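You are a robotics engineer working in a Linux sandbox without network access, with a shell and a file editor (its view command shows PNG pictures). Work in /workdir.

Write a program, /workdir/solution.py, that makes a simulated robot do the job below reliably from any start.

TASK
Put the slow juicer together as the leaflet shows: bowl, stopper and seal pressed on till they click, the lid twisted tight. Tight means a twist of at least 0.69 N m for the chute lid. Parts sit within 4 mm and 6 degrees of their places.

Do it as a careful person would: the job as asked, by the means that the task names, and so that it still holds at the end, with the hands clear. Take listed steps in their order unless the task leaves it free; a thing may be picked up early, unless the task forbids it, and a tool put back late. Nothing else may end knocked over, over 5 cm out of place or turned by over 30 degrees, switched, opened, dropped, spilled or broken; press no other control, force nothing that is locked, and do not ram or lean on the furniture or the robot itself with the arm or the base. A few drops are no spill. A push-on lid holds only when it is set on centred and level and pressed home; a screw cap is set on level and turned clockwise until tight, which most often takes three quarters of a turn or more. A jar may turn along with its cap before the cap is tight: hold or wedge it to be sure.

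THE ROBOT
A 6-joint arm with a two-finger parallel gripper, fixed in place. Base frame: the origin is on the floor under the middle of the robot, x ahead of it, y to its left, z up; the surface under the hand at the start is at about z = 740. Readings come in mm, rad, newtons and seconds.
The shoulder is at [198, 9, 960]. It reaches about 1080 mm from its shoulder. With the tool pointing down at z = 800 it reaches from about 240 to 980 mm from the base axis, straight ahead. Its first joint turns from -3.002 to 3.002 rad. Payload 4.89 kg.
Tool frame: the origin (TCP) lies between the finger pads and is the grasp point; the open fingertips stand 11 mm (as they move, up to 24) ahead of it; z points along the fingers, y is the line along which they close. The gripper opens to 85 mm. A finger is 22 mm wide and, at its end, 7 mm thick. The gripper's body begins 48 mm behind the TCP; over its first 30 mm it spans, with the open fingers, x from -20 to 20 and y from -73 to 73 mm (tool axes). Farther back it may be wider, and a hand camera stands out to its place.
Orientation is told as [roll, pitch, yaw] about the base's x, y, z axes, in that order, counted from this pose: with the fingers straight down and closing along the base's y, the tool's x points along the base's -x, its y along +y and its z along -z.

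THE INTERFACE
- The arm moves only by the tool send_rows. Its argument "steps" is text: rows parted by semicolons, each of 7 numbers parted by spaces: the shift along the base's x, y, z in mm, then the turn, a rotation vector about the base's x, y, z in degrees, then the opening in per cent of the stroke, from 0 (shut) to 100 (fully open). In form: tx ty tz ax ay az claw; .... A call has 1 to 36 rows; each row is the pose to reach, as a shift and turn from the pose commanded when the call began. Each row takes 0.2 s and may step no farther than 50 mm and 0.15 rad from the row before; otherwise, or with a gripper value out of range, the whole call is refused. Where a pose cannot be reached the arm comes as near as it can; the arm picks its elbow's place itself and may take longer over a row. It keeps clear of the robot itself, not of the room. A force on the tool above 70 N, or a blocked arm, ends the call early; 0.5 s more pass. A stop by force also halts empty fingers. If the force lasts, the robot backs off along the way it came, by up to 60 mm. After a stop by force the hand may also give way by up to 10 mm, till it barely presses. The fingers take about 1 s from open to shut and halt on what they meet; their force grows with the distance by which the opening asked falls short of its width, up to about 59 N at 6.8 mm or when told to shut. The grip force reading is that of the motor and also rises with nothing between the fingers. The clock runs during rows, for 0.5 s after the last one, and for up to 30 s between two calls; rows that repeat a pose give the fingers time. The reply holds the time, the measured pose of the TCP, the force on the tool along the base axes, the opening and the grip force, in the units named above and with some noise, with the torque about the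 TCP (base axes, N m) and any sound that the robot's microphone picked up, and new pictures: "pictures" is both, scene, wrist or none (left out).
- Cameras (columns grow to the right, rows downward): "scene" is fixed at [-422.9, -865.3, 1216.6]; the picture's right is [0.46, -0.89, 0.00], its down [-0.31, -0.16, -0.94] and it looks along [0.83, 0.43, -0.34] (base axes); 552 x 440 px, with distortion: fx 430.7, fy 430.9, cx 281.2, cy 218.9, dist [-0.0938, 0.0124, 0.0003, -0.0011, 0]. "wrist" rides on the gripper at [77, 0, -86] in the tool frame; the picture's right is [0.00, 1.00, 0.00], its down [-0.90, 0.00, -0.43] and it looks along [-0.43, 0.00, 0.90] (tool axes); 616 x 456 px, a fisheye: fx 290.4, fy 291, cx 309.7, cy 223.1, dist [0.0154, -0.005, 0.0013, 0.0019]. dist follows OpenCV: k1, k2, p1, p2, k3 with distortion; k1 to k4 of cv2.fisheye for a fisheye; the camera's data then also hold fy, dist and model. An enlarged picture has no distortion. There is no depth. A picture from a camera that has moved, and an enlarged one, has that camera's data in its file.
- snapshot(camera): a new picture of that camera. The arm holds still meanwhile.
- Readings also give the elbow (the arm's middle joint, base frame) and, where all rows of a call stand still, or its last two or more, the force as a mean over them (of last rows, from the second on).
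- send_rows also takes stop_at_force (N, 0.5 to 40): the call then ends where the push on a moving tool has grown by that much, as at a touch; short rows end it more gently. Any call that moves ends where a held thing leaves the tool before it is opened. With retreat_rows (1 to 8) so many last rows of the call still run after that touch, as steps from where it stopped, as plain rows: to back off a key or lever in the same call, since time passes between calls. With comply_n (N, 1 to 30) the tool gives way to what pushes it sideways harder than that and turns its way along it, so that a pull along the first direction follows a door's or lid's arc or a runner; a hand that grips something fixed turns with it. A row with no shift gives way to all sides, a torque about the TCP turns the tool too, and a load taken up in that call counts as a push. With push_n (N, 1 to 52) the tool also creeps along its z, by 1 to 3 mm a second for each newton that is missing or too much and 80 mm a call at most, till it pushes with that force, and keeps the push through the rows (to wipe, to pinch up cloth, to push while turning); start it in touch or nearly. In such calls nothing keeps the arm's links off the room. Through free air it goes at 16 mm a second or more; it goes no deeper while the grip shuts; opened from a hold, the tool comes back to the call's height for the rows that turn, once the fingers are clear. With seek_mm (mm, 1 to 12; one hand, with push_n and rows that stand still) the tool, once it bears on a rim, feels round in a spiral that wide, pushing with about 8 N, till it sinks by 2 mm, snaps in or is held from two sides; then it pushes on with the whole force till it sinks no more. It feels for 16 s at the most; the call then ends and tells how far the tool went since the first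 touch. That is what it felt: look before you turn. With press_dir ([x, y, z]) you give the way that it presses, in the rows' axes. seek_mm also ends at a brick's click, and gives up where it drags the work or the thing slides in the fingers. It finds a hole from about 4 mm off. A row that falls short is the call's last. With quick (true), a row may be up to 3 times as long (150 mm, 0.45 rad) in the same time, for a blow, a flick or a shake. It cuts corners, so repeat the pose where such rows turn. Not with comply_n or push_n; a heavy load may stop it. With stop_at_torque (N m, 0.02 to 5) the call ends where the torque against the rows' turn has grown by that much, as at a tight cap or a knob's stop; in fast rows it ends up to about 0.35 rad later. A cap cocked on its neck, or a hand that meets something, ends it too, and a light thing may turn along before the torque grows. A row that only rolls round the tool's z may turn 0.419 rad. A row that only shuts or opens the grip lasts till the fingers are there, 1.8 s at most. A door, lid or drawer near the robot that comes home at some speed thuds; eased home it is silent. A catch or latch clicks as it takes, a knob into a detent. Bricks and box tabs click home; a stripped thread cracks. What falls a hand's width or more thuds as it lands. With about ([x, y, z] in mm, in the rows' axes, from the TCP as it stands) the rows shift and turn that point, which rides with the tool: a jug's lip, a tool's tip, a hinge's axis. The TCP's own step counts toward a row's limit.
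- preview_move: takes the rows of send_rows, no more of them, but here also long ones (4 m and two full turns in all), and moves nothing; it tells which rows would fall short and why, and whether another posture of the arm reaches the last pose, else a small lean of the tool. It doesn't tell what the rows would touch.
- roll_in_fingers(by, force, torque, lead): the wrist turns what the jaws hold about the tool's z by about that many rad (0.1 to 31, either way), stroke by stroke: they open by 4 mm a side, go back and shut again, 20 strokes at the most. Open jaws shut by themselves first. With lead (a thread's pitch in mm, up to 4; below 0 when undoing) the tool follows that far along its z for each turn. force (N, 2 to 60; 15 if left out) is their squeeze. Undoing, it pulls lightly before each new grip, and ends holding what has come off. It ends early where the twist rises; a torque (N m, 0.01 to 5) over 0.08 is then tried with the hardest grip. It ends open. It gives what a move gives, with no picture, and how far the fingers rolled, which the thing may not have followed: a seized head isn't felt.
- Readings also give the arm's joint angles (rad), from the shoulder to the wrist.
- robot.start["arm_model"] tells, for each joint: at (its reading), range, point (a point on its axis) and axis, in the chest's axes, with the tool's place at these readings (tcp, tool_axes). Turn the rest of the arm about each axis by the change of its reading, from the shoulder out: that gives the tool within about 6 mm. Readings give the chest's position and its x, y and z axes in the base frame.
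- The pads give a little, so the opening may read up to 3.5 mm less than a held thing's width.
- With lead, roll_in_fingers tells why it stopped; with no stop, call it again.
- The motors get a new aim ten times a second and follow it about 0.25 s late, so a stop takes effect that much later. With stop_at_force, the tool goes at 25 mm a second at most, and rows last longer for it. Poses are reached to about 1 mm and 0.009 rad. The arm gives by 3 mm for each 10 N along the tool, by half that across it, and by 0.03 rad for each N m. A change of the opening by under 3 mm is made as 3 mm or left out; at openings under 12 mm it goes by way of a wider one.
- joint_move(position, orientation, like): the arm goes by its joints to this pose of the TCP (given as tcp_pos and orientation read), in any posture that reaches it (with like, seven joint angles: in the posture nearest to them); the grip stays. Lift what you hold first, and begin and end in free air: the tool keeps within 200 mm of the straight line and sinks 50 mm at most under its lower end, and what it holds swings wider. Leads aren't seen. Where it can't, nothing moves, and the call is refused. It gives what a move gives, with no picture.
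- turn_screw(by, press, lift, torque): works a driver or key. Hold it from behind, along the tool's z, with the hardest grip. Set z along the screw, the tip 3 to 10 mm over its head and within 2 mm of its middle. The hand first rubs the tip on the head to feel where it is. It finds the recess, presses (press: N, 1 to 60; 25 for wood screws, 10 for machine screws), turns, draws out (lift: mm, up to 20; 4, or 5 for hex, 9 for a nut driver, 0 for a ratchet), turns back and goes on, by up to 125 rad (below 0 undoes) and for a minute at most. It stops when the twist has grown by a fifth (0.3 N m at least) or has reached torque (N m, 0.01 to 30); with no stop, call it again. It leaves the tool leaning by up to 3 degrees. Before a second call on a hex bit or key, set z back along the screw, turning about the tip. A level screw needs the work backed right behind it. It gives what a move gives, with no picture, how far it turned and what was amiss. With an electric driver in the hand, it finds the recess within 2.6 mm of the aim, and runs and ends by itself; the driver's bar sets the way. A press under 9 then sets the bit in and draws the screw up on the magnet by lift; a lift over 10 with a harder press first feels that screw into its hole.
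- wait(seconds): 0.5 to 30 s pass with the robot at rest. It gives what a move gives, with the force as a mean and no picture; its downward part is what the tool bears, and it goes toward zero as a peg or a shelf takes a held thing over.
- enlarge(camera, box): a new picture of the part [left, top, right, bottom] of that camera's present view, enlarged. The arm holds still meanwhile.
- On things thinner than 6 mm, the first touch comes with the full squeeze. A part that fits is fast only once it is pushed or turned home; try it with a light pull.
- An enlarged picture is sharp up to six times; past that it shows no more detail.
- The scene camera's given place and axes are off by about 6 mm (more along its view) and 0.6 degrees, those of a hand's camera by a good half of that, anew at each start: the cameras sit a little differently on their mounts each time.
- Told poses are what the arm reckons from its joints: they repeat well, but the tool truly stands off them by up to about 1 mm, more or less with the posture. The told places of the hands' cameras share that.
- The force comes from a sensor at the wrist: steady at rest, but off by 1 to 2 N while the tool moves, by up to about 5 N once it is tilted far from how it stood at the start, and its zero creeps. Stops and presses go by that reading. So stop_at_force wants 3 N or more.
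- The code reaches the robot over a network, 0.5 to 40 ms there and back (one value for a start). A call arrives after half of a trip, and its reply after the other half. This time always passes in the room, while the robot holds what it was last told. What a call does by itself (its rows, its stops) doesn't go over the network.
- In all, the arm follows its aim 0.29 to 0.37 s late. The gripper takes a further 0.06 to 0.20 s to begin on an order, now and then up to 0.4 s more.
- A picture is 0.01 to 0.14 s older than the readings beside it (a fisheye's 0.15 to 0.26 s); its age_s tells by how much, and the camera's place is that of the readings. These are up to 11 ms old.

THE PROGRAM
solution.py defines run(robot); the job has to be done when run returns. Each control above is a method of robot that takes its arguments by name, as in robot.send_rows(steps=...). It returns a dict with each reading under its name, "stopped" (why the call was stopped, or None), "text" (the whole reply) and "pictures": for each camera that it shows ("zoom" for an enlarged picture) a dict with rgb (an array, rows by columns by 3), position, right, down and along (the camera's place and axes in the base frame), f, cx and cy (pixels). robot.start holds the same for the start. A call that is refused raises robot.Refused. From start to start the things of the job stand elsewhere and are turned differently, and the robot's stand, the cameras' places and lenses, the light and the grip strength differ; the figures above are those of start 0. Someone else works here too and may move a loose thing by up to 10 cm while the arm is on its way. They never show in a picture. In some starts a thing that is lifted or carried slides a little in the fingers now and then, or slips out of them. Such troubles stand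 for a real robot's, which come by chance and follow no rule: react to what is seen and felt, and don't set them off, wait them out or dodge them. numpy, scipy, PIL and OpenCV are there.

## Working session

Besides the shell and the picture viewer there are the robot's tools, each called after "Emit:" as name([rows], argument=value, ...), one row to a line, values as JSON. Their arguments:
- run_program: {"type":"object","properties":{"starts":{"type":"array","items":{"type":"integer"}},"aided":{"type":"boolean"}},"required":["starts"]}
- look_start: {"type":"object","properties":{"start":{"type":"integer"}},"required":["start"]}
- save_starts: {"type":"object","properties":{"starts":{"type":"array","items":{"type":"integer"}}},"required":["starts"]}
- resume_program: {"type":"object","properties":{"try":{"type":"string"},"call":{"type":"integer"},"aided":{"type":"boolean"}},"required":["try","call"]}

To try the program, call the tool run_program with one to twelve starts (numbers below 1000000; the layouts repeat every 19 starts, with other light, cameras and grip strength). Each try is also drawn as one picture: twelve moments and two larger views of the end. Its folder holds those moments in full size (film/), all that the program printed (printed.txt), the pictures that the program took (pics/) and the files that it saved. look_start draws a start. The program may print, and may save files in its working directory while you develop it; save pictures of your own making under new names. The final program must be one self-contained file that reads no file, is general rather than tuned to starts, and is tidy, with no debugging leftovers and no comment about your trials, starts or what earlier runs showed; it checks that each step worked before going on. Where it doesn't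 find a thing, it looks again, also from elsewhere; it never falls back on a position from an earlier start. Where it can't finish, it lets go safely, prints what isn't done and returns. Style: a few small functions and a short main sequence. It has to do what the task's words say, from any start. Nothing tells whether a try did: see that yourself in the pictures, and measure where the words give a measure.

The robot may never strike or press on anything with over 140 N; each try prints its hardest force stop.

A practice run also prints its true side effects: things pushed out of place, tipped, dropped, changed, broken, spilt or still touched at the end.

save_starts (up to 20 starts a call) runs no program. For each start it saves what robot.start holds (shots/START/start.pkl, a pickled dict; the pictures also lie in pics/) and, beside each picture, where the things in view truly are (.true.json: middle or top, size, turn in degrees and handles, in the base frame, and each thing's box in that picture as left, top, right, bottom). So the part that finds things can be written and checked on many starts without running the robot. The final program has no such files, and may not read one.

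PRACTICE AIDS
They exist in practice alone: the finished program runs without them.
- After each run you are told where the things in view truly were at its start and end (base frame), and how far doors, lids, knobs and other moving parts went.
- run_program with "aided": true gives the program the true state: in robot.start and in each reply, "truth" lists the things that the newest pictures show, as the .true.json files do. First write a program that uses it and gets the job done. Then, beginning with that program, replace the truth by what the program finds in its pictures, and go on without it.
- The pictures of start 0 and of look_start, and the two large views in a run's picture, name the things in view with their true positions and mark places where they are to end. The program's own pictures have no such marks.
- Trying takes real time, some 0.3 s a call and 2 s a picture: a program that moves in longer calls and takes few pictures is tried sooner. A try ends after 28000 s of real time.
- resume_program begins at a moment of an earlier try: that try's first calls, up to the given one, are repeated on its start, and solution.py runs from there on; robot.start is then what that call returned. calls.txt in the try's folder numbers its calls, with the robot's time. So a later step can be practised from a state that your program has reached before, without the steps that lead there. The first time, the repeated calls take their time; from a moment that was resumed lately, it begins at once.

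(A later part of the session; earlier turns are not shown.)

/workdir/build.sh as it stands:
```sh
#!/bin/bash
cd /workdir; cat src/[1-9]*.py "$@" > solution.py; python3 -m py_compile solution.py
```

```bash
cd /workdir; cat src/4_parts.py src/5_plan.py
```

```text
# ----------------------------------------------------------- finding the parts

# Where the fingers take a part: the height over its foot, the width that they close on, the radius
# of the wall that they pinch (0 if they take it across), and how much narrower they are told to go.
Hold = namedtuple("Hold", "height width wall squeeze", defaults=(0, 8))


@dataclass
class Part:
    """Where a part belongs on the motor, and how it is handled."""
    seat: tuple         # x and z of its foot in the motor's frame
    sink: float         # how far it goes down from first entering to its seat
    hold: Hold          # for putting it in; the height is that of the fingertips
    turning: list       # holds for turning it over
    key: float = 0      # it fits only at multiples of this turn
    press: tuple = ()   # height of the face and opening of the fingers that click it home
    play: float = 0     # how much too high it may stay until it is pressed or twisted home


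CUP_HOLDS = Hold(44, 67, 0, 5), [Hold(40, 66.6, 0, 5), Hold(64, 3, 32.2)]
PARTS = {
    "cup": Part((-100.9, 9.2), 5, *CUP_HOLDS),
    "beaker": Part((100.9, 9.2), 5, *CUP_HOLDS),
    "sieve": Part((100.9, 65), 14, Hold(15.5, 69.8, 0, 5), [Hold(20, 69.6, 0, 5), Hold(15, 69.6, 0, 5), Hold(25, 3, 33.3)]),
    "bowl": Part((0, 115.1), 48, Hold(26, 3, 54.4), [Hold(42, 3, 54.4)], key=360, press=(6, 43), play=1),
    "stopper": Part((84.7, 126.6), 14, Hold(16, 21.8), [Hold(16.8, 21.8)], press=(28, 0), play=3),
    "seal": Part((0, 121.8), 42, Hold(4.2, 25.9, 0, 10), [Hold(1.5, 47.7, 0, 16), Hold(9, 25.9, 0, 10)],
                 press=(3, 32), play=34),
    "frame": Part((0, 122), 46, Hold(48.5, 5, 48.8), [Hold(56, 5, 48.8), Hold(3, 7.8, 47.5)]),
    "basket": Part((0, 122), 60, Hold(62, 3, 43.05), [Hold(12, 73), Hold(67, 3, 43.05)]),
    "auger": Part((0, 136), 58, Hold(46, 13.8), [Hold(20, 50, 0, 12), Hold(53, 13.8)], key=180),
    "lid": Part((0, 158), 36, Hold(68, 44), [Hold(66, 44), Hold(6, 3.4, 58.5)], play=2),
    "hopper": Part((0, 242.8), 12, Hold(35.5, 3, 44.1), [Hold(7, 52), Hold(40, 3, 44.1)]),
    "pusher": Part((0, 208.8), 50, Hold(75, 27.6), [Hold(36, 35.4), Hold(83, 27.6)]),
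}
SURE = 0.4      # the rating from which a fit counts


def seat_of(room, name):
    x, z = PARTS[name].seat
    return room.motor @ shift(x, 0, z)


def middle(name, pose):
    return carry(pose, SHAPES[name].height / 2 * Z)


def peaks(view, shape, rest, half, count, wood):
    """The likeliest level shifts of this resting pose, by the picture's edges and colours."""
    step = float(np.clip(half / 30, 1.5, 3))
    offsets = grid(span(half, step), span(half, step))
    scores = view.likeness(shape, slid(rest, offsets), step / 2, wood)
    for _ in range(count):
        best = offsets[scores.argmax()]
        scores[norm(offsets - best, axis=1) < 12] = -1
        yield slid(rest, best[None])[0]


def best_spin(views, shape, pose, half):
    """The pose turned about its own axis till the edges that tell its turn fit best."""
    keys = shape.rims[len(shape.round.rims):]

    def support(view, pose):
        eye = carry(inv(pose), view.pose[:3, 3])
        seen = keys[view.shows(carry(pose, keys[:, :3])) & shape.shows(keys[:, :3], eye)]
        return view.agreement(seen, pose[None], 0.6)[0] * len(seen)
    turns = span(half, 1.25) if len(keys) else [0]
    return max((pose @ turn(a * Z) for a in turns), key=lambda pose: sum(support(view, pose) for view in views))


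def on_the_level(views, shape, pose):
    """Fits a resting part closely, leaving its height and tilt as they are."""
    return refine(views, shape, pose, [4, 4, 0, 0, 0, 2], shift(*pose[:3, 3]))


def pin_down(view, shape, pose, spin):
    """Fits a resting part that is known to within a few mm."""
    pose = best_of(view, shape.round, slid(pose, grid(span(4, 0.8), span(4, 0.8))), 0.5)
    if abs(pose[2, 2]) < 0.9:
        pose = best_turned(view, shape.round, pose, span(12, 3), grid(span(6, 1), span(6, 1)), 0.7)
    return on_the_level([view], shape, best_spin([view], shape, pose, spin))


def sightings(view, name, rests, half, wood, spin=180):
    """Rated poses of the part round these resting poses, two for each way to rest, the best first."""
    shape, found = SHAPES[name], []
    for _, alike in itertools.groupby(rests, lambda rest: round(tilt_of(rest))):
        rough = [pose for rest in alike for pose in peaks(view, shape.round, rest, half, 1 if half < 30 else 4, wood)]
        rough.sort(key=lambda pose: -view.rating(shape.round, pose, wood))
        found += [pin_down(view, shape, pose, spin) for pose in rough[:2]]
    return sorted(((view.rating(shape, pose, wood), pose) for pose in found), key=lambda s: -s[0])


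def taken(room, name, pose):
    """Whether another part is known to stand at this spot of the table."""
    return any(norm(middle(name, pose) - middle(other, at)) < 0.8 * SHAPES[other].radius
               for other, at in room.parts.items() if other != name and on_table(other, at))


def on_table(name, pose):
    return carry(pose, SHAPES[name].hull)[:, 2].min() < TABLE + 4


def table_spots(room):
    return [room.motor @ shift(x, y) for x, y in
            ((260, -140), (260, 130), (0, 170), (-260, 160), (-260, -140), (0, -170))]


def survey(hand, room):
    """Looks over the table round the motor and notes where the parts stand."""
    views = [hand.look(carry(spot, 30 * Z), 200, 430) for spot in table_spots(room)]
    room.wood = np.median([view.tone[::9, ::9] ** 2 + 2 for view in views], axis=(0, 1, 2))
    found = []
    for name, (view, spot) in itertools.product(PARTS, zip(views, table_spots(room))):
        rest = spot @ SHAPES[name].rests()[-1 if name == "stopper" else 0]
        found += [(rating, name, pose) for rating, pose in sightings(view, name, [rest], 230, room.wood)]
    for rating, name, pose in sorted(found, key=lambda s: -s[0]):
        if rating > SURE and name not in room.parts and not taken(room, name, pose):
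            room.parts[name] = pose
            log("survey", name, rating, middle(name, pose))


def all_rests(name, spot):
    """Every way in which the part can rest on the table at this spot."""
    return [shift(*spot[:2], TABLE) @ turn(yaw * Z) @ rest for rest in SHAPES[name].rests()
            for yaw in (np.arange(0, 360, 15) if abs(rest[2, 2]) < 0.9 else [0])]


def two_views(hand, room, name, spot):
    """Slanted pictures from two sides of a spot where the part may be."""
    radius, views = SHAPES[name].radius, [None]
    for aside in (0, 80):
        yaw = heading(-hand.pose[:3, 0]) + np.copysign(aside, arm_posture(hand.pose[None])[1][0])
        views.append(hand.look(spot, 65 + radius, 170 + radius, yaw, -17, views[-1]))
        views[-1].screens = room.screens(name, spot)
    return views[1:]


def can_lie(room, name, pose):
    """Whether the part could lie like this: on something, and not sunk into anything."""
    points = carry(pose, SHAPES[name].hull)
    return points[:, 2].min() > TABLE - 3.5 and abs(room.gap(points, [name]).min()) < 10.5 and not taken(room, name, pose)


def freely(views, shape, pose, reaches=(2.2, 1.5, 0.9, 0.6)):
    """Fits a part closely in all its freedoms."""
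    return refine(views, shape, pose, [2, 2, 2, 2, 2, 1], pose @ shift(z=shape.height / 2), reaches)


def seat_fits(views, room, name, spot):
    """Poses of the part at its seat or on the way down to it."""
    shape, seat = SHAPES[name], seat_of(room, name)
    if norm(spot - middle(name, seat)) < 30:
        for height in np.arange(0, PARTS[name].sink, 4):
            yield freely(views, shape, raised(seat, height))


def table_fits(views, room, name, spot):
    """Poses of the part resting on the table near this spot, or propped up a little."""
    for view in views if spot[2] < TABLE + 50 else ():
        for _, pose in sightings(view, name, all_rests(name, spot), 60, room.wood)[:4]:
            yield on_the_level(views, SHAPES[name], pose)
            yield freely(views, SHAPES[name], pose, (4, 3, 2, 1.2, 0.8, 0.6))


def tumbled_fits(views, room, name, spot):
    """Poses of the part at any height and angle near this spot."""
    shape = SHAPES[name]

    def best(centre, turns, offsets, blur):
        found = []
        for turned in turns:
            poses = slid(centre @ turned @ shift(z=-shape.height / 2), offsets)
            scores = np.min([view.likeness(shape.round, poses, blur, room.wood) for view in views], axis=0)
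            scores[poses[:, 2, 3] + (shape.round.hull @ poses[0, 2, :3]).min() < TABLE - 6] = -1
            found.append((scores.max(), poses[scores.argmax()]))
        return [pose for _, pose in sorted(found, key=lambda s: -s[0])]
    anyhow = [turn(yaw * Z) @ turn(tilt * Y) for tilt in range(0, 181, 15)
              for yaw in np.linspace(0, 360, 1 + int(23 * np.sin(np.radians(tilt))), endpoint=False)]
    slightly = [turn([*tilt, 0]) for tilt in grid(span(8, 4), span(8, 4))]
    for pose in best(shift(*spot), anyhow, grid(*[span(48, 6)] * 3), 2.5)[:16]:
        pose = best(pose @ shift(z=shape.height / 2), slightly, grid(*[span(6, 1.5)] * 3), 1)[0]
        yield freely(views, shape, best_spin(views, shape, freely(views, shape.round, pose), 180))


def look_for(hand, room, name, spot):
    """Whether the part is seen near this spot, in whatever pose; notes that pose."""
    shape, views = SHAPES[name], two_views(hand, room, name, spot)
    room.parts.pop(name, None)
    for search in (seat_fits, table_fits, tumbled_fits):
        poses = [pose for pose in search(views, room, name, spot) if search is seat_fits or can_lie(room, name, pose)]
        ratings = [np.mean([view.rating(shape, pose, room.wood) for view in views]) for pose in poses]
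        if poses:
            best = np.argmax(ratings + 0.04 * np.array([is_resting(name, pose) for pose in poses]))
            log("look", name, search.__name__, np.sort(ratings)[::-1][:4], carry(inv(seat_of(room, name)), poses[best][:3, 3]), middle(name, poses[best]), tilt_of(poses[best]), view=views[0], fit=(name, poses[best]))
            log("look#", view=views[1], fit=(name, poses[best]))
            if ratings[best] > SURE:
                room.parts[name] = poses[best]
                break
    return name in room.parts


def is_resting(name, pose):
    """Whether this is exactly one of the part's poses at rest on the table."""
    return any(np.allclose((raised(rest, TABLE) - pose)[2, 2:], 0, atol=0.01) for rest in SHAPES[name].rests())


def likely_spots(hand, room, name):
    """Where the part was last seen, then what looks like it all over the table, then the juicer."""
    seat, level = middle(name, seat_of(room, name)), TABLE + SHAPES[name].height / 2
    last = [np.r_[middle(name, room.parts[name])[:2], level]] if name in room.parts else []
    yield from [seat for spot in last if norm((spot - seat)[:2]) < 70]
    yield from [spot for spot in last if norm((spot - room.motor[:3, 3])[:2]) > 70]
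    for spot in last + [pose[:3, 3] for pose in table_spots(room)]:
        with suppress(Mishap):
            view = hand.look(np.r_[spot[:2], TABLE + 30], 200, 400)
            for rating, pose in sightings(view, name, all_rests(name, spot), 180, room.wood)[:2]:
                log("wide", name, rating, middle(name, pose), tilt_of(pose), can_lie(room, name, pose), view=view, fit=(name, pose))
                if rating > 0.7 * SURE and can_lie(room, name, pose):
                    yield middle(name, pose)
    yield seat
    yield from carry(room.motor, np.array([[0, 0, 150], [100, 0, 60], [-100, 0, 60]]))
    yield from carry(room.motor, grid([-80, 0, 80], [-75, 75], [level - TABLE]))


def locate(hand, room, name):
    """Looks for the part until it is found."""
    for spot in likely_spots(hand, room, name):
        with suppress(Mishap):
            if look_for(hand, room, name, spot):
                return
    raise Mishap(f"the {name} is not found")


# ------------------------------------------------------------ planning grasps

PAD = 4.0           # the point of the pads that bears on a part lies this far behind the fingertips
APPROACH = 70       # from this far the fingers come straight at a part
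TOO_AWKWARD = 130


def tool_at(point, yaw, lean, width):
    """The tool's pose with its pads on this point."""
    return backed(shift(*point) @ turn(yaw * Z) @ turn(lean * Y) @ DOWN, tip_reach(width) - PAD)


def open_for(width):
    return min(STROKE, width + 26)


def let_go_for(width):
    return min(STROKE, width + 14)


def spins(step):
    return np.array([turn(angle * Z) for angle in np.arange(0, 360, step)])


def awkwardness(room, name, tools, width, back=APPROACH):
    """A cost for tool poses with little space round them or with the last joint near its end."""
    balls = hand_balls(width)
    spaces = np.min([room.spaces(backed(tools, share * back), balls, [name]) for share in (0, 0.3, 1)], axis=0)
    fingers, rest = spaces[:, :FINGER_BALLS].min(axis=1), spaces[:, FINGER_BALLS:].min(axis=1)
    roll = np.abs(arm_posture(tools)[1])
    failed = sum(norm((tools - tool) * [40, 40, 40, 1], axis=(1, 2)) < 20 for tool in room.failed_grasps)
    return (roll / 40 + np.maximum(0, roll - 140) / 2 + np.maximum(0, 8 - fingers) + 40 * np.maximum(0, -fingers)
            + np.maximum(0, 22 - rest) + 10 * np.maximum(0, 5 - rest) + 30 * failed)


def plan_fitting(room, name):
    """The cost, grasp (in the part's frame) and pose at the seat that leave most room to put a part in."""
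    part, hold = PARTS[name], PARTS[name].hold
    choices = grid(np.arange(0, 360, 15), np.arange(0, -41, -8), (1, -1) if hold.wall else (0,))
    leans = np.radians(choices[:, 1])
    heights = hold.height + PAD * np.cos(leans) - 11 * np.sin(leans)
    grasps = np.array([turn(spin * Z) @ tool_at([0, side * hold.wall, height], 0, lean, hold.width)
                       for (spin, lean, side), height in zip(choices, heights)])
    costs = awkwardness(room, name, room.parts[name] @ grasps, open_for(hold.width)) - 0.8 * choices[:, 1]
    if name == "bowl":
        costs += 40 * np.sin(np.radians(choices[:, 0])) ** 4
    seats, plans = seat_of(room, name) @ spins(part.key or 15), []
    for i in np.argsort(costs)[:max(24, 288 // len(seats))]:
        tools, width = seats @ grasps[i], let_go_for(hold.width)
        there = np.maximum(awkwardness(room, name, tools, width),
                           awkwardness(room, name, raised(tools, part.sink + 20), width, 0))
        plans.append((costs[i] + there.min(), grasps[i], seats[there.argmin()]))
    return min(plans, key=lambda plan: plan[0])


def next_poses(name, pose):
    """Poses, with costs, to which one regrasp can turn the part: at rest, or on edge to topple further."""
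    shape, tilt = SHAPES[name], tilt_of(pose)
    rests = [rest for rest in shape.rests() if tilt - 115 < tilt_of(rest) < max(1, tilt - 30)]
    found = [(rest, 30 * (tilt_of(rest) > 1)) for rest in rests]
    for by, lift in itertools.product((100, 112), (0, 14)):
        if tilt - by > 8 and shape.falls_on(tilt - by):
            found.append((raised(shape.on_edge(tilt - by), lift), 45 + lift))
    return found


def turning_grasps(name, before, after):
    """Holds and grasps with which a part can be taken in one pose and set down in the other."""
    for hold, side, split in itertools.product(PARTS[name].turning, (0, 180), span(24, 12)):
        slant = split - (tilt_of(before) + tilt_of(after)) / 2
        leans = np.radians([tilt_of(pose) + slant for pose in (before, after)])
        heights = np.array([carry(pose, hold.height * Z)[2] - TABLE for pose in (before, after)])
        depth = min(12, *(heights - 1 - 11 * np.abs(np.sin(leans))) / np.cos(leans))
        balls = hand_balls(let_go_for(hold.width))
        for flank in {hold.wall, -hold.wall} if depth > 2 and np.abs(leans).max() < 1.3 else ():
            grasp = shift(0, flank, hold.height) @ turn(slant * Y) @ turn(side * Z) @ DOWN
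            grasp = backed(grasp, tip_reach(hold.width) - depth)
            if all((SHAPES[name].distance(carry(backed(grasp, back), balls[:, :3])) > balls[:, 3]).all()
                   for back in (0, 8, 16)):
                yield hold, grasp, 15 * (hold != PARTS[name].turning[0]) + abs(split) / 4 + (12 - depth) / 2


def landings(room, name, rest, near, least=0):
    """The resting pose at a few open spots of the table near this point, in all turns, with costs."""
    local = grid(span(300, 20), np.arange(-170, 171, 20), [0])
    spots = carry(room.motor, local)
    space = np.min([room.gap(spots + z * Z, [name], floor=False) for z in (16, 50)], axis=0) - SHAPES[name].radius
    reach = np.abs(norm((spots - SHOULDER)[:, :2], axis=1) - 620)
    distance = norm((spots - near)[:, :2], axis=1)
    distance_on = norm((spots - seat_of(room, name)[:3, 3])[:, :2], axis=1)
    costs = (distance / 6 + distance_on / 12 + np.maximum(0, 70 - space) / 3 + 5 * np.maximum(0, 15 - space)
             + np.maximum(0, reach - 110) / 5 + np.maximum(0, -90 - local[:, 1]) / 3)
    costs[(np.hypot(local[:, 0], local[:, 1]) < 70) | (distance < least)] = np.inf
    chosen = []
    for _ in range(5):
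        chosen.append((spots[costs.argmin()], costs.min()))
        costs[norm(spots - chosen[-1][0], axis=1) < 70] = np.inf
    return (np.vstack([shift(*spot) @ spins(20) @ rest for spot, _ in chosen]),
            np.repeat([cost for _, cost in chosen], len(spins(20))))


def onward_costs(room, name, poses, rest):
    """For poses in which a part rests on its side, how awkward it would be to stand it up on the spot."""
    if not (20 < tilt_of(rest) < 115 and is_resting(name, poses[0])):
        return 0
    later = poses @ inv(rest)
    costs = [sum(awkwardness(room, name, at @ grasp, let_go_for(hold.width) + 4) for at in (poses, later)) + cost
             for hold, grasp, cost in turning_grasps(name, poses[0], later[0])]
    return np.min(costs + [np.full(len(poses), 120)], axis=0)


def plan_moving(room, name):
    """The cost, hold, grasp and end pose to bring a part nearer to upright, or else into the open."""
    start, plans = room.parts[name], []
    turns = turn(heading(-start[2, :2]) * Z) @ spins(20)
    same = min(SHAPES[name].rests(), key=lambda rest: abs(tilt_of(rest) - tilt_of(start)))
    options = next_poses(name, start) if tilt_of(same) else []
    for rest, detour in [*options, (same, 110)]:
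        ends, end_costs = landings(room, name, rest, middle(name, start), 40 * (rest is same))
        end_costs += detour + onward_costs(room, name, ends, rest)
        for hold, grasp, cost in turning_grasps(name, start, ends[0]):
            picks = start @ turns @ grasp
            here = (awkwardness(room, name, picks, let_go_for(hold.width) + 4) + cost
                    - 5 * picks[:, 2, 0] + 60 * picks[:, 2, 1] ** 2)
            if here.min() < TOO_AWKWARD:
                there = awkwardness(room, name, ends @ grasp, let_go_for(hold.width))
                swing = 1.5 * norm(picks[:, None, :3, 1] - (ends @ grasp)[:, :3, 1], axis=2) ** 2
                total = here[:, None] + there + swing + end_costs
                i, j = np.unravel_index(total.argmin(), total.shape)
                plans.append((total[i, j], max(here[i], there[j]), hold, turns[i] @ grasp, ends[j] @ inv(turns[i])))
    return min(plans, key=lambda plan: plan[0])[1:] if plans else (np.inf, None, None, None)
```

```bash
cd /workdir; cat src/6_job.py; for f in dev/log.py dev/e3.py dev/drop.py dev/stat.py dev/mf.py; do echo "#### $f"; cat $f; done
```

```text
# ------------------------------------------------------------ taking and placing

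def see_again(hand, room, name, half):
    """Fits the part afresh from where the hand is; tells whether it is still there."""
    pose = room.parts[name]
    points = carry(pose, SHAPES[name].hull)
    view = hand.picture(np.vstack([points + half * way for way in (X, -X, Y, -Y)]))
    view.screens = room.screens(name, pose[:3, 3])
    rating, seen = sightings(view, name, [pose], half, room.wood, spin=2 * half)[0]
    log("see", name, rating, seen[:3, 3] - pose[:3, 3], norm(turn_of(seen @ inv(pose))), view=view, fit=(name, seen))
    if rating > 0.7 * SURE and norm(turn_of(seen @ inv(pose))) < half:
        room.parts[name] = seen
        return True
    return view.rating(SHAPES[name], seen) > 0.15 and norm(middle(name, seen) - middle(name, pose)) < 3


def view_of_load(hand, room):
    points = carry(hand.pose @ hand.load.pose, SHAPES[hand.load.name].hull)
    view = hand.picture(np.vstack([points + 8 * way for way in (X, -X, Y, -Y, -Z)]))
    view.screens = room.screens(hand.load.name, points.mean(axis=0))
    return view


def held_fit(view, shape, expected):
    """The best fit, in the tool's frame, of a part that may have slid or swung between the pads."""
    tool, width = view.hand
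    pads, slack = tool @ shift(z=tip_reach(width) - 2 * PAD), [1, 1, 1, 0.7, 1, 0.5]
    slides = np.array([shift(x, 0, z) @ turn(a * Y) for x, z, a in grid(span(9, 1.5), span(15, 1.5), span(18, 2))])
    fits = [tool @ expected]
    for rough in fits[0], best_of(view, shape, pads @ slides @ inv(pads) @ fits[0], 0.8):
        pose = best_spin([view], shape, refine([view], shape, rough, slack, pads, (2.5, 1.5)), 25)
        fits.append(refine([view], shape, pose, slack, pads, (1.2, 0.8, 0.6)))
    ratings = np.array([view.rating(shape, fit) for fit in fits])
    log("held", ratings)
    return inv(tool) @ fits[np.argmax(ratings - [0, 0.03, 0.08])]


def held_rating(view, shape, fit):
    return view.rating(shape, view.hand[0] @ fit)


def note_grip(hand, room, hold):
    """Measures the part that was just gripped and still rests; a soft one is squashed by the grip."""
    load, shape, soft = hand.load, SHAPES[hand.load.name], hand.load.name == "seal"
    load.view = view = view_of_load(hand, room)
    tool = view.hand[0]
    expected = tool @ np.diag([1, min(1, hand.width / hold.width) if soft else 1, 1, 1]) @ load.pose
    level = refine([view], shape, expected, [2, 2, 0, 0.1, 0.1, 0.5], reaches=(2.5, 1.5, 0.9, 0.6))
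    load.pose = inv(tool) @ level @ inv(expected) @ tool @ load.pose
    load.fit = held_fit(view, shape, inv(tool) @ level)
    rating = held_rating(view, shape, load.fit)
    log("gripped", load.name, rating, level[:3, 3] - expected[:3, 3], (tool @ load.fit)[:3, 3] - level[:3, 3], hand.width, hand.reply["finger_force"], view=view, fit=(load.name, tool @ load.fit))
    if rating < 0.1 or hand.width < (0.5 if soft else 0.8) * hold.width - 1:
        hand.let_go()
        hand.fingers(open_for(hold.width))
        raise Mishap(f"the fingers have missed the {load.name}")


def gauge(hand, room):
    """Measures whether the part has slid in the fingers: then its new fit does not suit the picture before."""
    load, shape = hand.load, SHAPES[hand.load.name]
    view = view_of_load(hand, room)
    fit = held_fit(view, shape, load.fit)
    old, new = held_rating(load.view, shape, load.fit), held_rating(load.view, shape, fit)
    now = held_rating(view, shape, fit)
    pose = fit @ inv(load.fit) @ load.pose
    log("gauge", load.name, old, new, now, pose[:3, 3] - load.pose[:3, 3], turn_of(pose @ inv(load.pose)), hand.width, view=view, fit=(load.name, view.hand[0] @ fit))
    if now < 0.35 * old:
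        raise Mishap(f"the {load.name} has shifted in the fingers")
    if new < old - 0.03:
        load.pose, load.view = pose, view
    load.fit = fit


def lift_clear(hand, room):
    """Lifts the held part straight up till it is free of what stands round it."""
    heights = np.arange(25, 95, 5)
    spaces = room.spaces(np.array([raised(hand.pose, h) for h in heights]), hand.balls(), leeway=7).min(axis=1)
    hand.rise(heights[np.minimum(spaces, 14).argmax()])


def take(hand, room, name, hold, grasp, opening):
    """Grips the part, after two last looks on the way in, and lifts it."""
    hand.opening = opening
    room.failed_grasps.append(room.parts[name] @ grasp)
    hand.travel(backed(room.parts[name] @ grasp, APPROACH))
    if not see_again(hand, room, name, 14):
        raise Mishap(f"the {name} is not where it was")
    hand.settle(backed(room.parts[name] @ grasp, APPROACH))
    if not hand.glide(backed(hand.pose, -APPROACH), 6, stop_at_force=6):
        raise Mishap(f"the fingers met something at the {name}")
    if not see_again(hand, room, name, 5):
        raise Mishap(f"the {name} is not between the fingers")
    hand.settle(room.parts[name] @ grasp)
    hand.fingers(hold.width - hold.squeeze)
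    source = room.parts.pop(name)
    hand.load = Load(name, inv(hand.pose) @ source, hand.width, source)
    note_grip(hand, room, hold)
    lift_clear(hand, room)
    gauge(hand, room)
    room.failed_grasps.pop()


def release(hand):
    """Opens the fingers where the part now rests and draws them off."""
    width = hand.load.width
    hand.let_go()
    hand.fingers(let_go_for(width))
    hand.glide(backed(hand.pose, APPROACH), 15)


def height_over(hand, target):
    return (hand.pose @ hand.load.pose)[2, 3] - target[2, 3]


def touch_down(hand, target, height):
    """From this height over its target, lowers the held part till it touches."""
    hand.settle(raised(target @ inv(hand.load.pose), height), hand.load.pose[:3, 3])
    hand.rise(-height - 6, 4, stop_at_force=5)
    log("lowered", carry(inv(target), (hand.pose @ hand.load.pose)[:3, 3]), hand.reply["contact_force"], bool(hand.reply["stopped"]))


def lower(hand, room, target, sink, aside=np.zeros(3)):
    """Carries the held part over its target, measures it in the fingers and lowers it."""
    hand.travel(shift(*aside) @ raised(target @ inv(hand.load.pose), sink + 15))
    gauge(hand, room)
    touch_down(hand, target, sink + 6)


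def work_in(hand, room, seat):
    """Gets a part that has come to rest above its seat all the way down: by feel, then from above again."""
    part = PARTS[hand.load.name]

    def is_in():
        return -4 < height_over(hand, seat) < 3 + part.play
    for tries in range(4):
        if is_in():
            return
        if tries % 2:
            hand.rise(part.sink + 15 - height_over(hand, seat))
            gauge(hand, room)
            touch_down(hand, seat, part.sink + 6)
        else:
            hand.follow([hand.pose] * 3, push_n=9, seek_mm=3, press_dir=[0, 0, -1])
            gauge(hand, room)
            log("felt", carry(inv(seat), (hand.pose @ hand.load.pose)[:3, 3]), hand.reply["contact_force"], hand.reply["ft_torque"])
    if not is_in():
        raise Mishap(f"the {hand.load.name} does not go in")


def move_over(hand, room, name, helping=False):
    """Turns a part toward upright or sets it in the open; if it is hemmed in, moves its neighbour."""
    cost, hold, grasp, end = plan_moving(room, name)
    log("turning", name, cost, hold and list(hold), *([station(room.parts[name] @ grasp)[3:], station(end @ grasp)[3:], tilt_of(room.parts[name]), tilt_of(end), middle(name, end) - middle(name, room.parts[name])] if hold else []))
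    if cost < TOO_AWKWARD:
        take(hand, room, name, hold, grasp, min(STROKE, let_go_for(hold.width) + 4))
        lower(hand, room, end, 4)
        release(hand)
        return locate(hand, room, name)
    gaps = {other: SHAPES[other].distance(carry(inv(pose) @ room.parts[name], SHAPES[name].hull)).min()
            for other, pose in room.parts.items() if other != name and on_table(other, pose)}
    if helping or min(gaps.values(), default=99) > 60:
        raise Mishap(f"there is no room to take the {name}")
    neighbour = min(gaps, key=gaps.get)
    locate(hand, room, neighbour)
    move_over(hand, room, neighbour, helping=True)
    locate(hand, room, name)


def put_in(hand, room, name):
    """Stands the part up if need be, carries it to its seat and lets go of it there."""
    part = PARTS[name]
    for _ in range(6):
        cost, grasp, seat = plan_fitting(room, name) if tilt_of(room.parts[name]) < 30 else (np.inf, None, None)
        if cost < TOO_AWKWARD:
            log("plan", name, cost, station(room.parts[name] @ grasp)[3:], station(seat @ grasp)[3:])
            take(hand, room, name, part.hold, grasp, open_for(part.hold.width))
            lower(hand, room, seat, part.sink, -14 * (name == "cup") * room.motor[:3, 0])
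            work_in(hand, room, seat)
            return release(hand)
        move_over(hand, room, name)
    raise Mishap(f"the {name} does not stand up")


def recover(hand, room):
    """After a mishap: sets down on the table what is still held, and draws the hand back."""
    for _ in range(4):
        with suppress(Mishap, hand.robot.Refused):
            if not hand.load:
                return hand.glide(backed(hand.pose, 45), 6, stop_at_force=10)
            name, grasp, rest = hand.load.name, inv(hand.load.pose), hand.load.source.copy()
            rest[:3, 3] -= [*middle(name, rest)[:2], carry(rest, SHAPES[name].hull)[:, 2].min()]
            ends, costs = landings(room, name, rest, hand.load.source[:3, 3])
            end = ends[(costs + awkwardness(room, name, ends @ grasp, let_go_for(hand.width))).argmin()]
            lift_clear(hand, room)
            hand.travel(raised(end @ grasp, 40))
            hand.rise(-55, 5, stop_at_force=5)
            return release(hand)
    if hand.load:
        hand.rise(TABLE - hand.pose[2, 3], 5, stop_at_force=5)
        release(hand)


# ------------------------------------------------------------------ fastening

PUSH_ON = [name for name, part in PARTS.items() if part.press]
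HARDEST_PUSH = 50   # N
TIGHT = 1.0         # N m; the lid is turned till it takes this twist, well over the 0.69 asked


def press(hand, room, name):
    """Presses on the part with the fingertips, harder and harder, till a click or a pop is heard."""
    height, opening = PARTS[name].press
    face, yaws = carry(seat_of(room, name), (height + PAD) * Z), span(180, 15)
    tools = np.array([tool_at(face, heading(-hand.pose[:3, 0]) + yaw, 0, opening) for yaw in yaws])
    tool = tools[(awkwardness(room, name, tools, opening) + np.abs(yaws) / 30).argmin()]
    hand.fingers(opening)
    hand.travel(raised(tool, 60))
    hand.settle(raised(tool, 60))
    sounds, zero = hand.snaps + hand.pops, hand.reply["contact_force"][2]
    hand.rise(-65, 5, stop_at_force=5)
    for _ in range(25):
        if hand.snaps + hand.pops > sounds or hand.reply["contact_force"][2] - zero > HARDEST_PUSH:
            break
        hand.follow([raised(hand.pose, -2)] * 3)
        log("push", hand.pose[2, 3] - tool[2, 3], hand.reply["contact_force"], hand.reply["ft_torque"], hand.width, hand.reply["finger_force"])
    hand.rise(80)


def click_home(hand, room, name):
    """Presses till a click stands for each push-on part so far; after a pop, on the earlier ones too."""
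    pressed = PUSH_ON[:PUSH_ON.index(name) + 1]
    for _ in range(3):
        for other in pressed if hand.pops else [name]:
            if hand.snaps - hand.pops < len(pressed):
                press(hand, room, other)
    if hand.snaps - hand.pops < len(pressed):
        raise Mishap(f"the {name} does not click")


def twist_tight(hand, room):
    """Grips the lid's chute, the fingertips bearing on its top, and turns it clockwise to its stop."""
    width = PARTS["lid"].hold.width
    top = carry(seat_of(room, "lid"), (47.5 + PAD) * Z)
    tools = np.array([tool_at(top, yaw, 0, width) for yaw in span(180, 10)])
    strokes = [awkwardness(room, "lid", tools @ turn(a * Z), let_go_for(width)) for a in (0, 75, 150)]
    tool = tools[(np.sum(strokes, axis=0) + 1000 * (arm_posture(tools)[1] > 0)).argmin()]
    hand.opening = let_go_for(width)
    hand.travel(raised(tool, 65))
    hand.settle(raised(tool, 65))
    if not hand.rise(-60, 6, stop_at_force=6):
        raise Mishap("the fingers met something at the lid")
    hand.settle(raised(tool, 1))
    zero, twist, turned, push = hand.reply["ft_torque"][2], 0, 0, 5
    hand.fingers(0)
    while twist < TIGHT and turned < 150:
        step = np.clip((0.7 - twist) / 0.045, 1.5, 12)
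        hand.follow([hand.pose @ turn(step * share * Z) for share in (0.4, 0.8, 1, 1)], push_n=push)
        twist, turned = hand.reply["ft_torque"][2] - zero, turned + step
        push = 25 if twist > 0.25 else push
        log("twist", turned, twist, hand.pose[:3, 3] - tool[:3, 3], hand.reply["contact_force"], hand.width)
    hand.follow([hand.pose @ turn(-1.5 * Z)] * 3, push_n=2)
    hand.fingers(let_go_for(width))
    hand.rise(65)
    if twist < TIGHT:
        raise Mishap("the lid does not come tight")


# ------------------------------------------------------------------- the job

def sits(room, name, play=0.0):
    """Whether the part was last seen at its seat, or at most `play` above it."""
    off, key = inv(seat_of(room, name)) @ room.parts[name], PARTS[name].key
    spin = abs(wrap(heading(off[:3, 0]) * 360 / key)) * key / 360 if key else 0
    return (norm(off[:2, 3]) < 3.2 + play / 8 and -3 < off[2, 3] < 3 + play
            and max(tilt_of(off), spin) < 4.5 + play / 2)


def check(hand, room, name, play=0.0):
    """Looks at the part's seat and fails unless the part sits there."""
    locate(hand, room, name)
    if not sits(room, name, play):
        raise Mishap(f"the {name} does not sit in its place")


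def install(hand, room, name):
    """Puts one part in and makes it fast, trying again after a mishap."""
    part = PARTS[name]
    for tries in range(8):
        if tries or name not in room.parts:
            locate(hand, room, name)
        try:
            if not sits(room, name, part.play):
                put_in(hand, room, name)
                check(hand, room, name, part.play)
            if part.play:
                twist_tight(hand, room) if name == "lid" else click_home(hand, room, name)
                check(hand, room, name)
            return
        except (Mishap, hand.robot.Refused) as mishap:
            print(f"{name}: {mishap}")
            save(hand, room, "mishap")
            recover(hand, room)
    raise Mishap(f"the {name} could not be put in")
#### dev/log.py


import pickle, os, builtins, traceback
FITS=[]; QUIET=set(); LOUD=False; CLOCK=[0,0]
def out(*a,loud=False):
    builtins.print(f'{CLOCK[0]:4d} {CLOCK[1]:6.1f}',*a,file=open('log.txt','a'))
    if loud or (LOUD and a[0] not in QUIET): builtins.print(*a,flush=True)
def print(*a,**k): out(*a,loud=True)
def log(*a,view=None,fit=None):
    out(*[np.round(np.float64(x),2).tolist() if isinstance(x,(np.ndarray,float,np.floating)) else x for x in a],*([f'#{len(FITS)}'] if view is not None else []))
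    if view is not None:
        FITS.append(1); pickle.dump((a[0],view.lens,inv(camera_pose(view.lens))@view.pose,view.hand,fit),open(f'fit{len(FITS)-1:03d}.pkl','wb'))
class Count:
    def __init__(s,r): s.r=r; s.n=0; s.start=r.start; s.Refused=r.Refused
    def __getattr__(s,k):
        f=getattr(s.r,k)
        def g(**kw):
            s.n+=1; r=f(**kw); CLOCK[:]=s.n,r.get('t',CLOCK[1])
            extra={a:b for a,b in r.items() if a not in KNOWN and 'times' not in a and 'so far' not in a and 'stopped in row' not in a}
            if extra or (r['stopped'] and 'as much as was asked' not in r['stopped']): out('   !',k,(r['stopped'] or '').split(';')[0][:70],extra or '',r.get('tcp_pos'))
            return r
        return g
KNOWN={'stopped','text','t','tcp_pos','orientation','contact_force','ft_torque','width','finger_force','joint angles','elbow','chest position','chest axes','pictures',"joints allow a turn about the tool's z of",'truth','taken','mean force'}
def save(hand,room,tag):
    n=hand.robot.n
    pickle.dump((n,room.__dict__,{k:v for k,v in hand.__dict__.items() if k not in('robot','room','load')},hand.load and {**hand.load.__dict__,'view':hand.load.view and (hand.load.view.lens,hand.load.view.pose,hand.load.view.hand)}),open(f'ck_{n}.pkl','wb')); out('== checkpoint',tag,n)
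def restore(robot,run,n):
    n,r,h,l=pickle.load(open(f'/workdir/runs/{run}/ck_{n}.pkl','rb')); room=Room(); room.__dict__.update(r); hand=Hand.__new__(Hand); hand.snaps=hand.pops=0; hand.__dict__.update(h)
    hand.robot=Count(robot); hand.robot.n=n; hand.room=room; hand.load=l and Load(**{**l,'view':l['view'] and View(*l['view'])}); return hand,room
#### dev/e3.py
def run(robot):
    robot=Count(robot); room=Room(); hand=Hand(robot,room)
    try:
        find_juicer(hand,room); survey(hand,room); out(room.motor[:3,3],heading(room.motor[:3,0]),sorted(set(PARTS)-set(room.parts))); save(hand,room,'survey')
        for name in PARTS: install(hand,room,name); save(hand,room,name)
        print('ALL DONE')
    except Exception as e: print('FAILED',repr(e)); out(traceback.format_exc())
#### dev/drop.py


# dev only: lets go of the load at a random point of a carry, to practise the recovery
DROP=dict(p=0.4,names=set(PARTS),done=set())
_travel=Hand.travel
def travel(self,goal):
    if not hasattr(Hand,'dice'): Hand.dice=np.random.default_rng(int(self.lens['rgb'].sum())%100000)
    if self.load and self.load.name in DROP['names'] and self.load.name not in DROP['done']:
        if self.load.name!='stopper' or Hand.dice.random()<.5: DROP['done'].add(self.load.name)
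        if Hand.dice.random()<DROP['p']:
            DROP['done'].add(self.load.name)
            poses=route(self.plan(goal),28); k=Hand.dice.integers(1,len(poses)+1)
            self.follow(poses[:k]); load=self.load; self.load=None; keep=self.opening
            at=carry(inv(self.room.motor),(self.pose@load.pose)[:3,3])
            print('DROP',load.name,at.round().astype(int).tolist())
            self.opening=min(85,self.width+4); self.follow([self.pose]*2); self.opening=keep; self.load=load
            with suppress(Mishap): self.follow([self.pose]*2)
            if self.load: self.let_go()
            raise Mishap('-')
    _travel(self,goal)
Hand.travel=travel
#### dev/stat.py
import sys,glob,re,collections
D=collections.defaultdict(list)
for f in sorted(glob.glob(f'/workdir/runs/{sys.argv[1]}*/log.txt')):
    cur=None
    for l in open(f):
        w=l.split()
        if len(w)<4: continue
        if w[2]=='plan': cur=w[3]
        if w[2]=='turning': cur='turn-'+w[3]
        if w[2] in('lowered','felt'): D[cur].append(('>' if w[2]=='felt' else ' ')+f"{eval(re.search(r'\[.*?\]',l).group())[2]:.1f}")
        if w[2]=='push': D['push-'+cur].append((' '+w[4]+':' if w[3]=='12' else '')+w[3]+',')
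for k,v in D.items(): print(k,''.join(v)[:330])
#### dev/mf.py
# usage: python dev/mf.py run:n run:n ... [cols=] [size=] [raw=1]; n may be a film index like f11
exec(open('/workdir/dev/fits.py').read().split("if __name__")[0])
o=dict(a.split('=') for a in sys.argv[1:] if '=' in a); S=int(o.get('size',400)); ims=[]; run=None
for a in sys.argv[1:]:
    if '=' in a: continue
    if ':' in a: run,a=a.split(':'); run=run.replace('_','_start')
    if a[0]=='f':
        im=cv2.imread(sorted(glob.glob(f'/workdir/runs/{run}/film/*.png'))[int(a[1:])]); h,w=im.shape[:2]; im=cv2.resize(im[:,(w-h)//2:(w+h)//2],(S,S),interpolation=cv2.INTER_AREA); ims.append(im); continue
    tag,v,fit=load(run,a); ims.append(draw(v,[fit] if fit and not o.get('raw') else [],S,f'{run} {a} {tag} {fit and fit[0]}'))
sheet(ims,int(o.get('cols',3)))
```

```bash
cd /workdir; ./build.sh dev/log.py dev/e3.py; ls runs | tail -5; nproc; free -g | head -2; df -h /workdir | tail -1
```

```text
051_start19
051_start20
051_start29
052_start1
053_start1
2
               total        used        free      shared  buff/cache   available
Mem:               3           0           3           0           0           3
/dev/vda        252G  8.8G   73G  11% /
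```

Emit:
run_program(starts=[38,39,43,47,48,49,51,52,54,55])

```text
start 38: the program ran to its end; ended at 868 s after 435 calls; force stops 0; side effects: none; picture: runs/054_start38/film.png
truly, at the start (base frame, mm): 
truly, at the end (base frame, mm): juice beaker middle [325.0, -580.0, 784.0], turned 5.0 degrees; pulp cup middle [467.0, -438.0, 784.0], turned -166.0 degrees; froth sieve middle [326.0, -581.0, 819.0], turned -155.0 degrees; wiper frame middle [397.0, -510.0, 892.0], turned -136.0 degrees; strainer basket middle [396.0, -510.0, 899.0], turned -132.0 degrees; auger middle [396.0, -509.0, 906.0], turned 45.0 degrees; hopper middle [396.0, -508.0, 1005.0], turned -10.0 degrees; pusher middle [396.0, -509.0, 994.0], turned 41.0 degrees; juicer bowl middle [395.0, -510.0, 881.0], turned -135.0 degrees; spout stopper middle [336.0, -569.0, 881.0], turned -156.0 degrees; chute lid middle [396.0, -509.0, 946.0], turned -10.0 degrees; juicer motor middle [396.0, -509.0, 821.0], turned -135.0 degrees; leaflet middle [565.0, -819.0, 873.0], turned -135.0 degrees
ALL DONE

start 39: the program ran to its end; ended at 849 s after 438 calls; force stops 0; side effects: none; picture: runs/054_start39/film.png
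truly, at the start (base frame, mm): 
truly, at the end (base frame, mm): juice beaker middle [466.0, -510.0, 784.0], turned 139.0 degrees; pulp cup middle [609.0, -367.0, 784.0], turned -154.0 degrees; froth sieve middle [465.0, -511.0, 819.0], turned 128.0 degrees; wiper frame middle [537.0, -439.0, 892.0], turned -122.0 degrees; strainer basket middle [538.0, -439.0, 899.0], turned -157.0 degrees; auger middle [537.0, -439.0, 906.0], turned 45.0 degrees; hopper middle [537.0, -439.0, 1005.0], turned -131.0 degrees; pusher middle [538.0, -439.0, 994.0], turned 59.0 degrees; juicer bowl middle [537.0, -439.0, 881.0], turned -135.0 degrees; spout stopper middle [477.0, -498.0, 881.0], turned -36.0 degrees; chute lid middle [537.0, -438.0, 946.0], turned -68.0 degrees; juicer motor middle [537.0, -438.0, 821.0], turned -135.0 degrees; leaflet middle [706.0, -749.0, 873.0], turned -135.0 degrees
ALL DONE

start 43: the program ran to its end; ended at 930 s after 440 calls; force stops 0; side effects: none; picture: runs/054_start43/film.png
truly, at the start (base frame, mm): juice beaker middle [276.0, -543.0, 775.0], turned 11.0 degrees; pulp cup middle [630.0, -194.0, 775.0], turned 101.0 degrees; froth sieve middle [322.0, -407.0, 754.0], turned 113.0 degrees; wiper frame middle [346.0, -697.0, 770.0], turned -63.0 degrees; strainer basket middle [503.0, -737.0, 776.0], turned 161.0 degrees; auger middle [553.0, -267.0, 770.0], turned -20.0 degrees; hopper middle [727.0, -509.0, 762.0], turned -111.0 degrees; pusher middle [656.0, -606.0, 785.0], turned -39.0 degrees; juicer bowl middle [775.0, -292.0, 766.0], turned -57.0 degrees; spout stopper middle [415.0, -575.0, 754.0], turned 15.0 degrees; shaft seal middle [480.0, -423.0, 747.0], turned 146.0 degrees; chute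 lid middle [940.0, -544.0, 789.0], turned 156.0 degrees; filter lid middle [138.0, -944.0, 929.0], turned -135.0 degrees; scrap tray middle [254.0, -827.0, 752.0], turned -135.0 degrees; grit sieve middle [138.0, -944.0, 906.0], turned -135.0 degrees
truly, at the end (base frame, mm): juice beaker middle [502.0, -545.0, 784.0], turned 115.0 degrees; froth sieve middle [501.0, -545.0, 819.0], turned 83.0 degrees; wiper frame middle [574.0, -474.0, 892.0], turned -34.0 degrees; strainer basket middle [573.0, -474.0, 899.0], turned 178.0 degrees; auger middle [573.0, -474.0, 906.0], turned 43.0 degrees; hopper middle [572.0, -473.0, 1005.0], turned 162.0 degrees; pusher middle [573.0, -474.0, 994.0], turned -174.0 degrees; juicer bowl middle [572.0, -475.0, 881.0], turned -135.0 degrees; spout stopper middle [512.0, -534.0, 881.0], turned -107.0 degrees; shaft seal middle [573.0, -474.0, 869.0], turned 151.0 degrees; chute lid middle [573.0, -474.0, 946.0], turned 38.0 degrees; juicer motor middle [573.0, -474.0, 821.0], turned -135.0 degrees; leaflet middle [729.0, -792.0, 873.0], turned -135.0 degrees
seal: the seal has left the fingers
ALL DONE

start 47: the program ran to its end; ended at 888 s after 416 calls; force stops 0; side effects: none; picture: runs/054_start47/film.png
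truly, at the start (base frame, mm): juice beaker middle [19.0, -614.0, 775.0], turned 82.0 degrees; pulp cup middle [419.0, -179.0, 775.0], turned 123.0 degrees; froth sieve middle [93.0, -512.0, 754.0], turned -150.0 degrees; wiper frame middle [192.0, -651.0, 770.0], turned -60.0 degrees; strainer basket middle [268.0, -786.0, 776.0], turned -142.0 degrees; auger middle [311.0, -368.0, 770.0], turned 75.0 degrees; hopper middle [451.0, -580.0, 762.0], turned -94.0 degrees; pusher middle [316.0, -689.0, 785.0], turned 28.0 degrees; juicer bowl middle [573.0, -295.0, 766.0], turned -37.0 degrees; spout stopper middle [172.0, -487.0, 754.0], turned 40.0 degrees; shaft seal middle [324.0, -262.0, 747.0], turned 24.0 degrees; chute lid middle [732.0, -565.0, 789.0], turned 40.0 degrees
truly, at the end (base frame, mm): juice beaker middle [290.0, -546.0, 784.0], turned -130.0 degrees; pulp cup middle [431.0, -403.0, 784.0], turned 34.0 degrees; froth sieve middle [289.0, -546.0, 819.0], turned -150.0 degrees; wiper frame middle [360.0, -474.0, 892.0], turned -33.0 degrees; strainer basket middle [360.0, -475.0, 899.0], turned -128.0 degrees; auger middle [361.0, -474.0, 906.0], turned 45.0 degrees; hopper middle [360.0, -474.0, 1005.0], turned -18.0 degrees; pusher middle [361.0, -474.0, 994.0], turned 28.0 degrees; juicer bowl middle [360.0, -475.0, 881.0], turned -136.0 degrees; spout stopper middle [300.0, -533.0, 881.0], turned -143.0 degrees; shaft seal middle [361.0, -474.0, 869.0], turned 12.0 degrees; chute lid middle [361.0, -474.0, 946.0], turned -31.0 degrees; juicer motor middle [361.0, -474.0, 821.0], turned -135.0 degrees; leaflet middle [512.0, -787.0, 873.0], turned -137.0 degrees
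ALL DONE

start 48: the program ran to its end; ended at 1072 s after 496 calls; force stops 0; side effects: none; picture: runs/054_start48/film.png
truly, at the start (base frame, mm): 
truly, at the end (base frame, mm): juice beaker middle [396.0, -509.0, 784.0], turned -43.0 degrees; pulp cup middle [537.0, -368.0, 784.0], turned -153.0 degrees; froth sieve middle [395.0, -511.0, 819.0], turned -142.0 degrees; wiper frame middle [466.0, -439.0, 892.0], turned -108.0 degrees; strainer basket middle [467.0, -438.0, 899.0], turned -33.0 degrees; auger middle [467.0, -439.0, 906.0], turned 46.0 degrees; hopper middle [466.0, -439.0, 1005.0], turned -85.0 degrees; pusher middle [467.0, -439.0, 994.0], turned 149.0 degrees; juicer bowl middle [466.0, -439.0, 881.0], turned -135.0 degrees; spout stopper middle [407.0, -499.0, 881.0], turned 99.0 degrees; chute lid middle [467.0, -439.0, 946.0], turned 28.0 degrees; juicer motor middle [467.0, -439.0, 821.0], turned -135.0 degrees; leaflet middle [636.0, -745.0, 873.0], turned -136.0 degrees
beaker: the beaker has left the fingers
ALL DONE

start 49: the program ran to its end; ended at 2007 s after 1076 calls; force stops 0; side effects: none; picture: runs/054_start49/film.png
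truly, at the start (base frame, mm): 
truly, at the end (base frame, mm): juice beaker middle [467.0, -440.0, 784.0], turned 49.0 degrees; pulp cup middle [609.0, -298.0, 784.0], turned 118.0 degrees; froth sieve middle [467.0, -440.0, 819.0], turned 145.0 degrees; wiper frame middle [317.0, -509.0, 770.0], turned -139.0 degrees; strainer basket middle [398.0, -644.0, 776.0], turned 139.0 degrees; auger middle [408.0, -224.0, 770.0], turned -130.0 degrees; hopper middle [652.0, -459.0, 762.0], turned -113.0 degrees; pusher middle [545.0, -570.0, 785.0], turned 154.0 degrees; juicer bowl middle [537.0, -369.0, 881.0], turned -135.0 degrees; spout stopper middle [403.0, -376.0, 751.0], turned 26.0 degrees; shaft seal middle [642.0, -38.0, 747.0], turned 172.0 degrees; chute lid middle [922.0, -397.0, 789.0], turned 80.0 degrees; juicer motor middle [537.0, -368.0, 821.0], turned -135.0 degrees; leaflet middle [706.0, -678.0, 873.0], turned -135.0 degrees; scrap tray middle [219.0, -721.0, 752.0], turned -135.0 degrees
beaker: the beaker has left the fingers
bowl: the fingers met something at the bowl
stopper: the stopper does not stand up
stopper: the stopper does not stand up
stopper: the stopper does not stand up
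stopper: the stopper has left the fingers
stopper: the stopper has left the fingers
stopper: the stopper does not stand up
stopper: the stopper does not stand up
stopper: the stopper does not stand up
FAILED Mishap('the stopper could not be put in')

start 51: the program ran to its end; ended at 901 s after 449 calls; force stops 1, the hardest at 70 N; side effects: none; picture: runs/054_start51/film.png
truly, at the start (base frame, mm): 
truly, at the end (base frame, mm): juice beaker middle [537.0, -581.0, 784.0], turned -107.0 degrees; pulp cup middle [679.0, -438.0, 784.0], turned 117.0 degrees; froth sieve middle [536.0, -581.0, 819.0], turned 138.0 degrees; wiper frame middle [608.0, -509.0, 892.0], turned -33.0 degrees; strainer basket middle [608.0, -510.0, 898.0], turned -84.0 degrees; auger middle [608.0, -509.0, 906.0], turned -138.0 degrees; hopper middle [608.0, -510.0, 1005.0], turned 91.0 degrees; pusher middle [607.0, -510.0, 994.0], turned 31.0 degrees; juicer bowl middle [607.0, -509.0, 881.0], turned -136.0 degrees; spout stopper middle [546.0, -567.0, 881.0], turned -94.0 degrees; shaft seal middle [607.0, -509.0, 869.0], turned 149.0 degrees; chute lid middle [607.0, -509.0, 946.0], turned -92.0 degrees; juicer motor middle [608.0, -509.0, 821.0], turned -135.0 degrees; leaflet middle [777.0, -819.0, 873.0], turned -135.0 degrees
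bowl: the hand has met something
ALL DONE

start 52: the program ran to its end; ended at 1011 s after 503 calls; force stops 0; side effects: none; picture: runs/054_start52/film.png
truly, at the start (base frame, mm): 
truly, at the end (base frame, mm): juice beaker middle [395.0, -581.0, 784.0], turned -25.0 degrees; pulp cup middle [537.0, -438.0, 784.0], turned 36.0 degrees; froth sieve middle [394.0, -581.0, 819.0], turned 131.0 degrees; wiper frame middle [468.0, -509.0, 892.0], turned -32.0 degrees; strainer basket middle [467.0, -510.0, 899.0], turned 35.0 degrees; auger middle [467.0, -509.0, 906.0], turned 155.0 degrees; hopper middle [467.0, -510.0, 1005.0], turned 88.0 degrees; pusher middle [467.0, -509.0, 994.0], turned -107.0 degrees; juicer bowl middle [466.0, -510.0, 881.0], turned -135.0 degrees; spout stopper middle [407.0, -570.0, 881.0], turned 172.0 degrees; chute lid middle [467.0, -509.0, 946.0], turned 25.0 degrees; juicer motor middle [467.0, -509.0, 821.0], turned -135.0 degrees; leaflet middle [639.0, -799.0, 873.0], turned -133.0 degrees
cup: the cup has left the fingers
bowl: the bowl has left the fingers
ALL DONE

start 54: the program ran to its end; ended at 907 s after 415 calls; force stops 0; side effects: none; picture: runs/054_start54/film.png
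truly, at the start (base frame, mm): 
truly, at the end (base frame, mm): juice beaker middle [500.0, -617.0, 784.0], turned 143.0 degrees; pulp cup middle [642.0, -475.0, 784.0], turned 122.0 degrees; froth sieve middle [499.0, -616.0, 819.0], turned -163.0 degrees; wiper frame middle [571.0, -545.0, 892.0], turned -59.0 degrees; strainer basket middle [571.0, -546.0, 899.0], turned 41.0 degrees; auger middle [572.0, -545.0, 906.0], turned -134.0 degrees; hopper middle [740.0, -572.0, 762.0], turned 131.0 degrees; pusher middle [600.0, -693.0, 785.0], turned -21.0 degrees; juicer bowl middle [572.0, -546.0, 881.0], turned -135.0 degrees; spout stopper middle [512.0, -605.0, 881.0], turned -126.0 degrees; chute lid middle [963.0, -550.0, 789.0], turned 80.0 degrees; leaflet middle [747.0, -844.0, 873.0], turned -134.0 degrees; juicer motor middle [572.0, -545.0, 821.0], turned -135.0 degrees
stopper: the stopper has left the fingers
lid: the hand has met something
lid: there is no room to take the lid
lid: there is no room to take the lid
lid: there is no room to take the lid
lid: there is no room to take the lid
lid: there is no room to take the lid
lid: there is no room to take the lid
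lid: there is no room to take the lid
FAILED Mishap('the lid could not be put in')

start 55: the program ran to its end; ended at 883 s after 436 calls; force stops 0; side effects: none; picture: runs/054_start55/film.png
truly, at the start (base frame, mm): juice beaker middle [113.0, -499.0, 775.0], turned 69.0 degrees; pulp cup middle [476.0, -154.0, 775.0], turned 159.0 degrees; froth sieve middle [251.0, -483.0, 754.0], turned -133.0 degrees; wiper frame middle [221.0, -659.0, 770.0], turned -1.0 degrees; strainer basket middle [320.0, -782.0, 776.0], turned -71.0 degrees; auger middle [379.0, -323.0, 770.0], turned -164.0 degrees; hopper middle [581.0, -550.0, 762.0], turned -151.0 degrees; pusher middle [481.0, -611.0, 785.0], turned -1.0 degrees; juicer bowl middle [620.0, -270.0, 766.0], turned 126.0 degrees; spout stopper middle [339.0, -425.0, 754.0], turned 63.0 degrees; shaft seal middle [416.0, -692.0, 747.0], turned -69.0 degrees; chute lid middle [757.0, -446.0, 789.0], turned 95.0 degrees; juicer motor middle [431.0, -474.0, 821.0], turned -135.0 degrees
truly, at the end (base frame, mm): juice beaker middle [360.0, -545.0, 784.0], turned -154.0 degrees; pulp cup middle [502.0, -403.0, 784.0], turned 71.0 degrees; froth sieve middle [360.0, -547.0, 819.0], turned -149.0 degrees; wiper frame middle [432.0, -475.0, 892.0], turned 28.0 degrees; strainer basket middle [431.0, -474.0, 899.0], turned -57.0 degrees; auger middle [432.0, -474.0, 906.0], turned 158.0 degrees; hopper middle [431.0, -474.0, 1005.0], turned -123.0 degrees; pusher middle [431.0, -475.0, 994.0], turned -136.0 degrees; juicer bowl middle [431.0, -475.0, 881.0], turned -135.0 degrees; spout stopper middle [372.0, -534.0, 881.0], turned -137.0 degrees; chute lid middle [431.0, -474.0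, 946.0], turned -10.0 degrees; juicer motor middle [431.0, -474.0, 821.0], turned -135.0 degrees; leaflet middle [607.0, -770.0, 873.0], turned -136.0 degrees
bowl: the bowl is not where it was
ALL DONE
```

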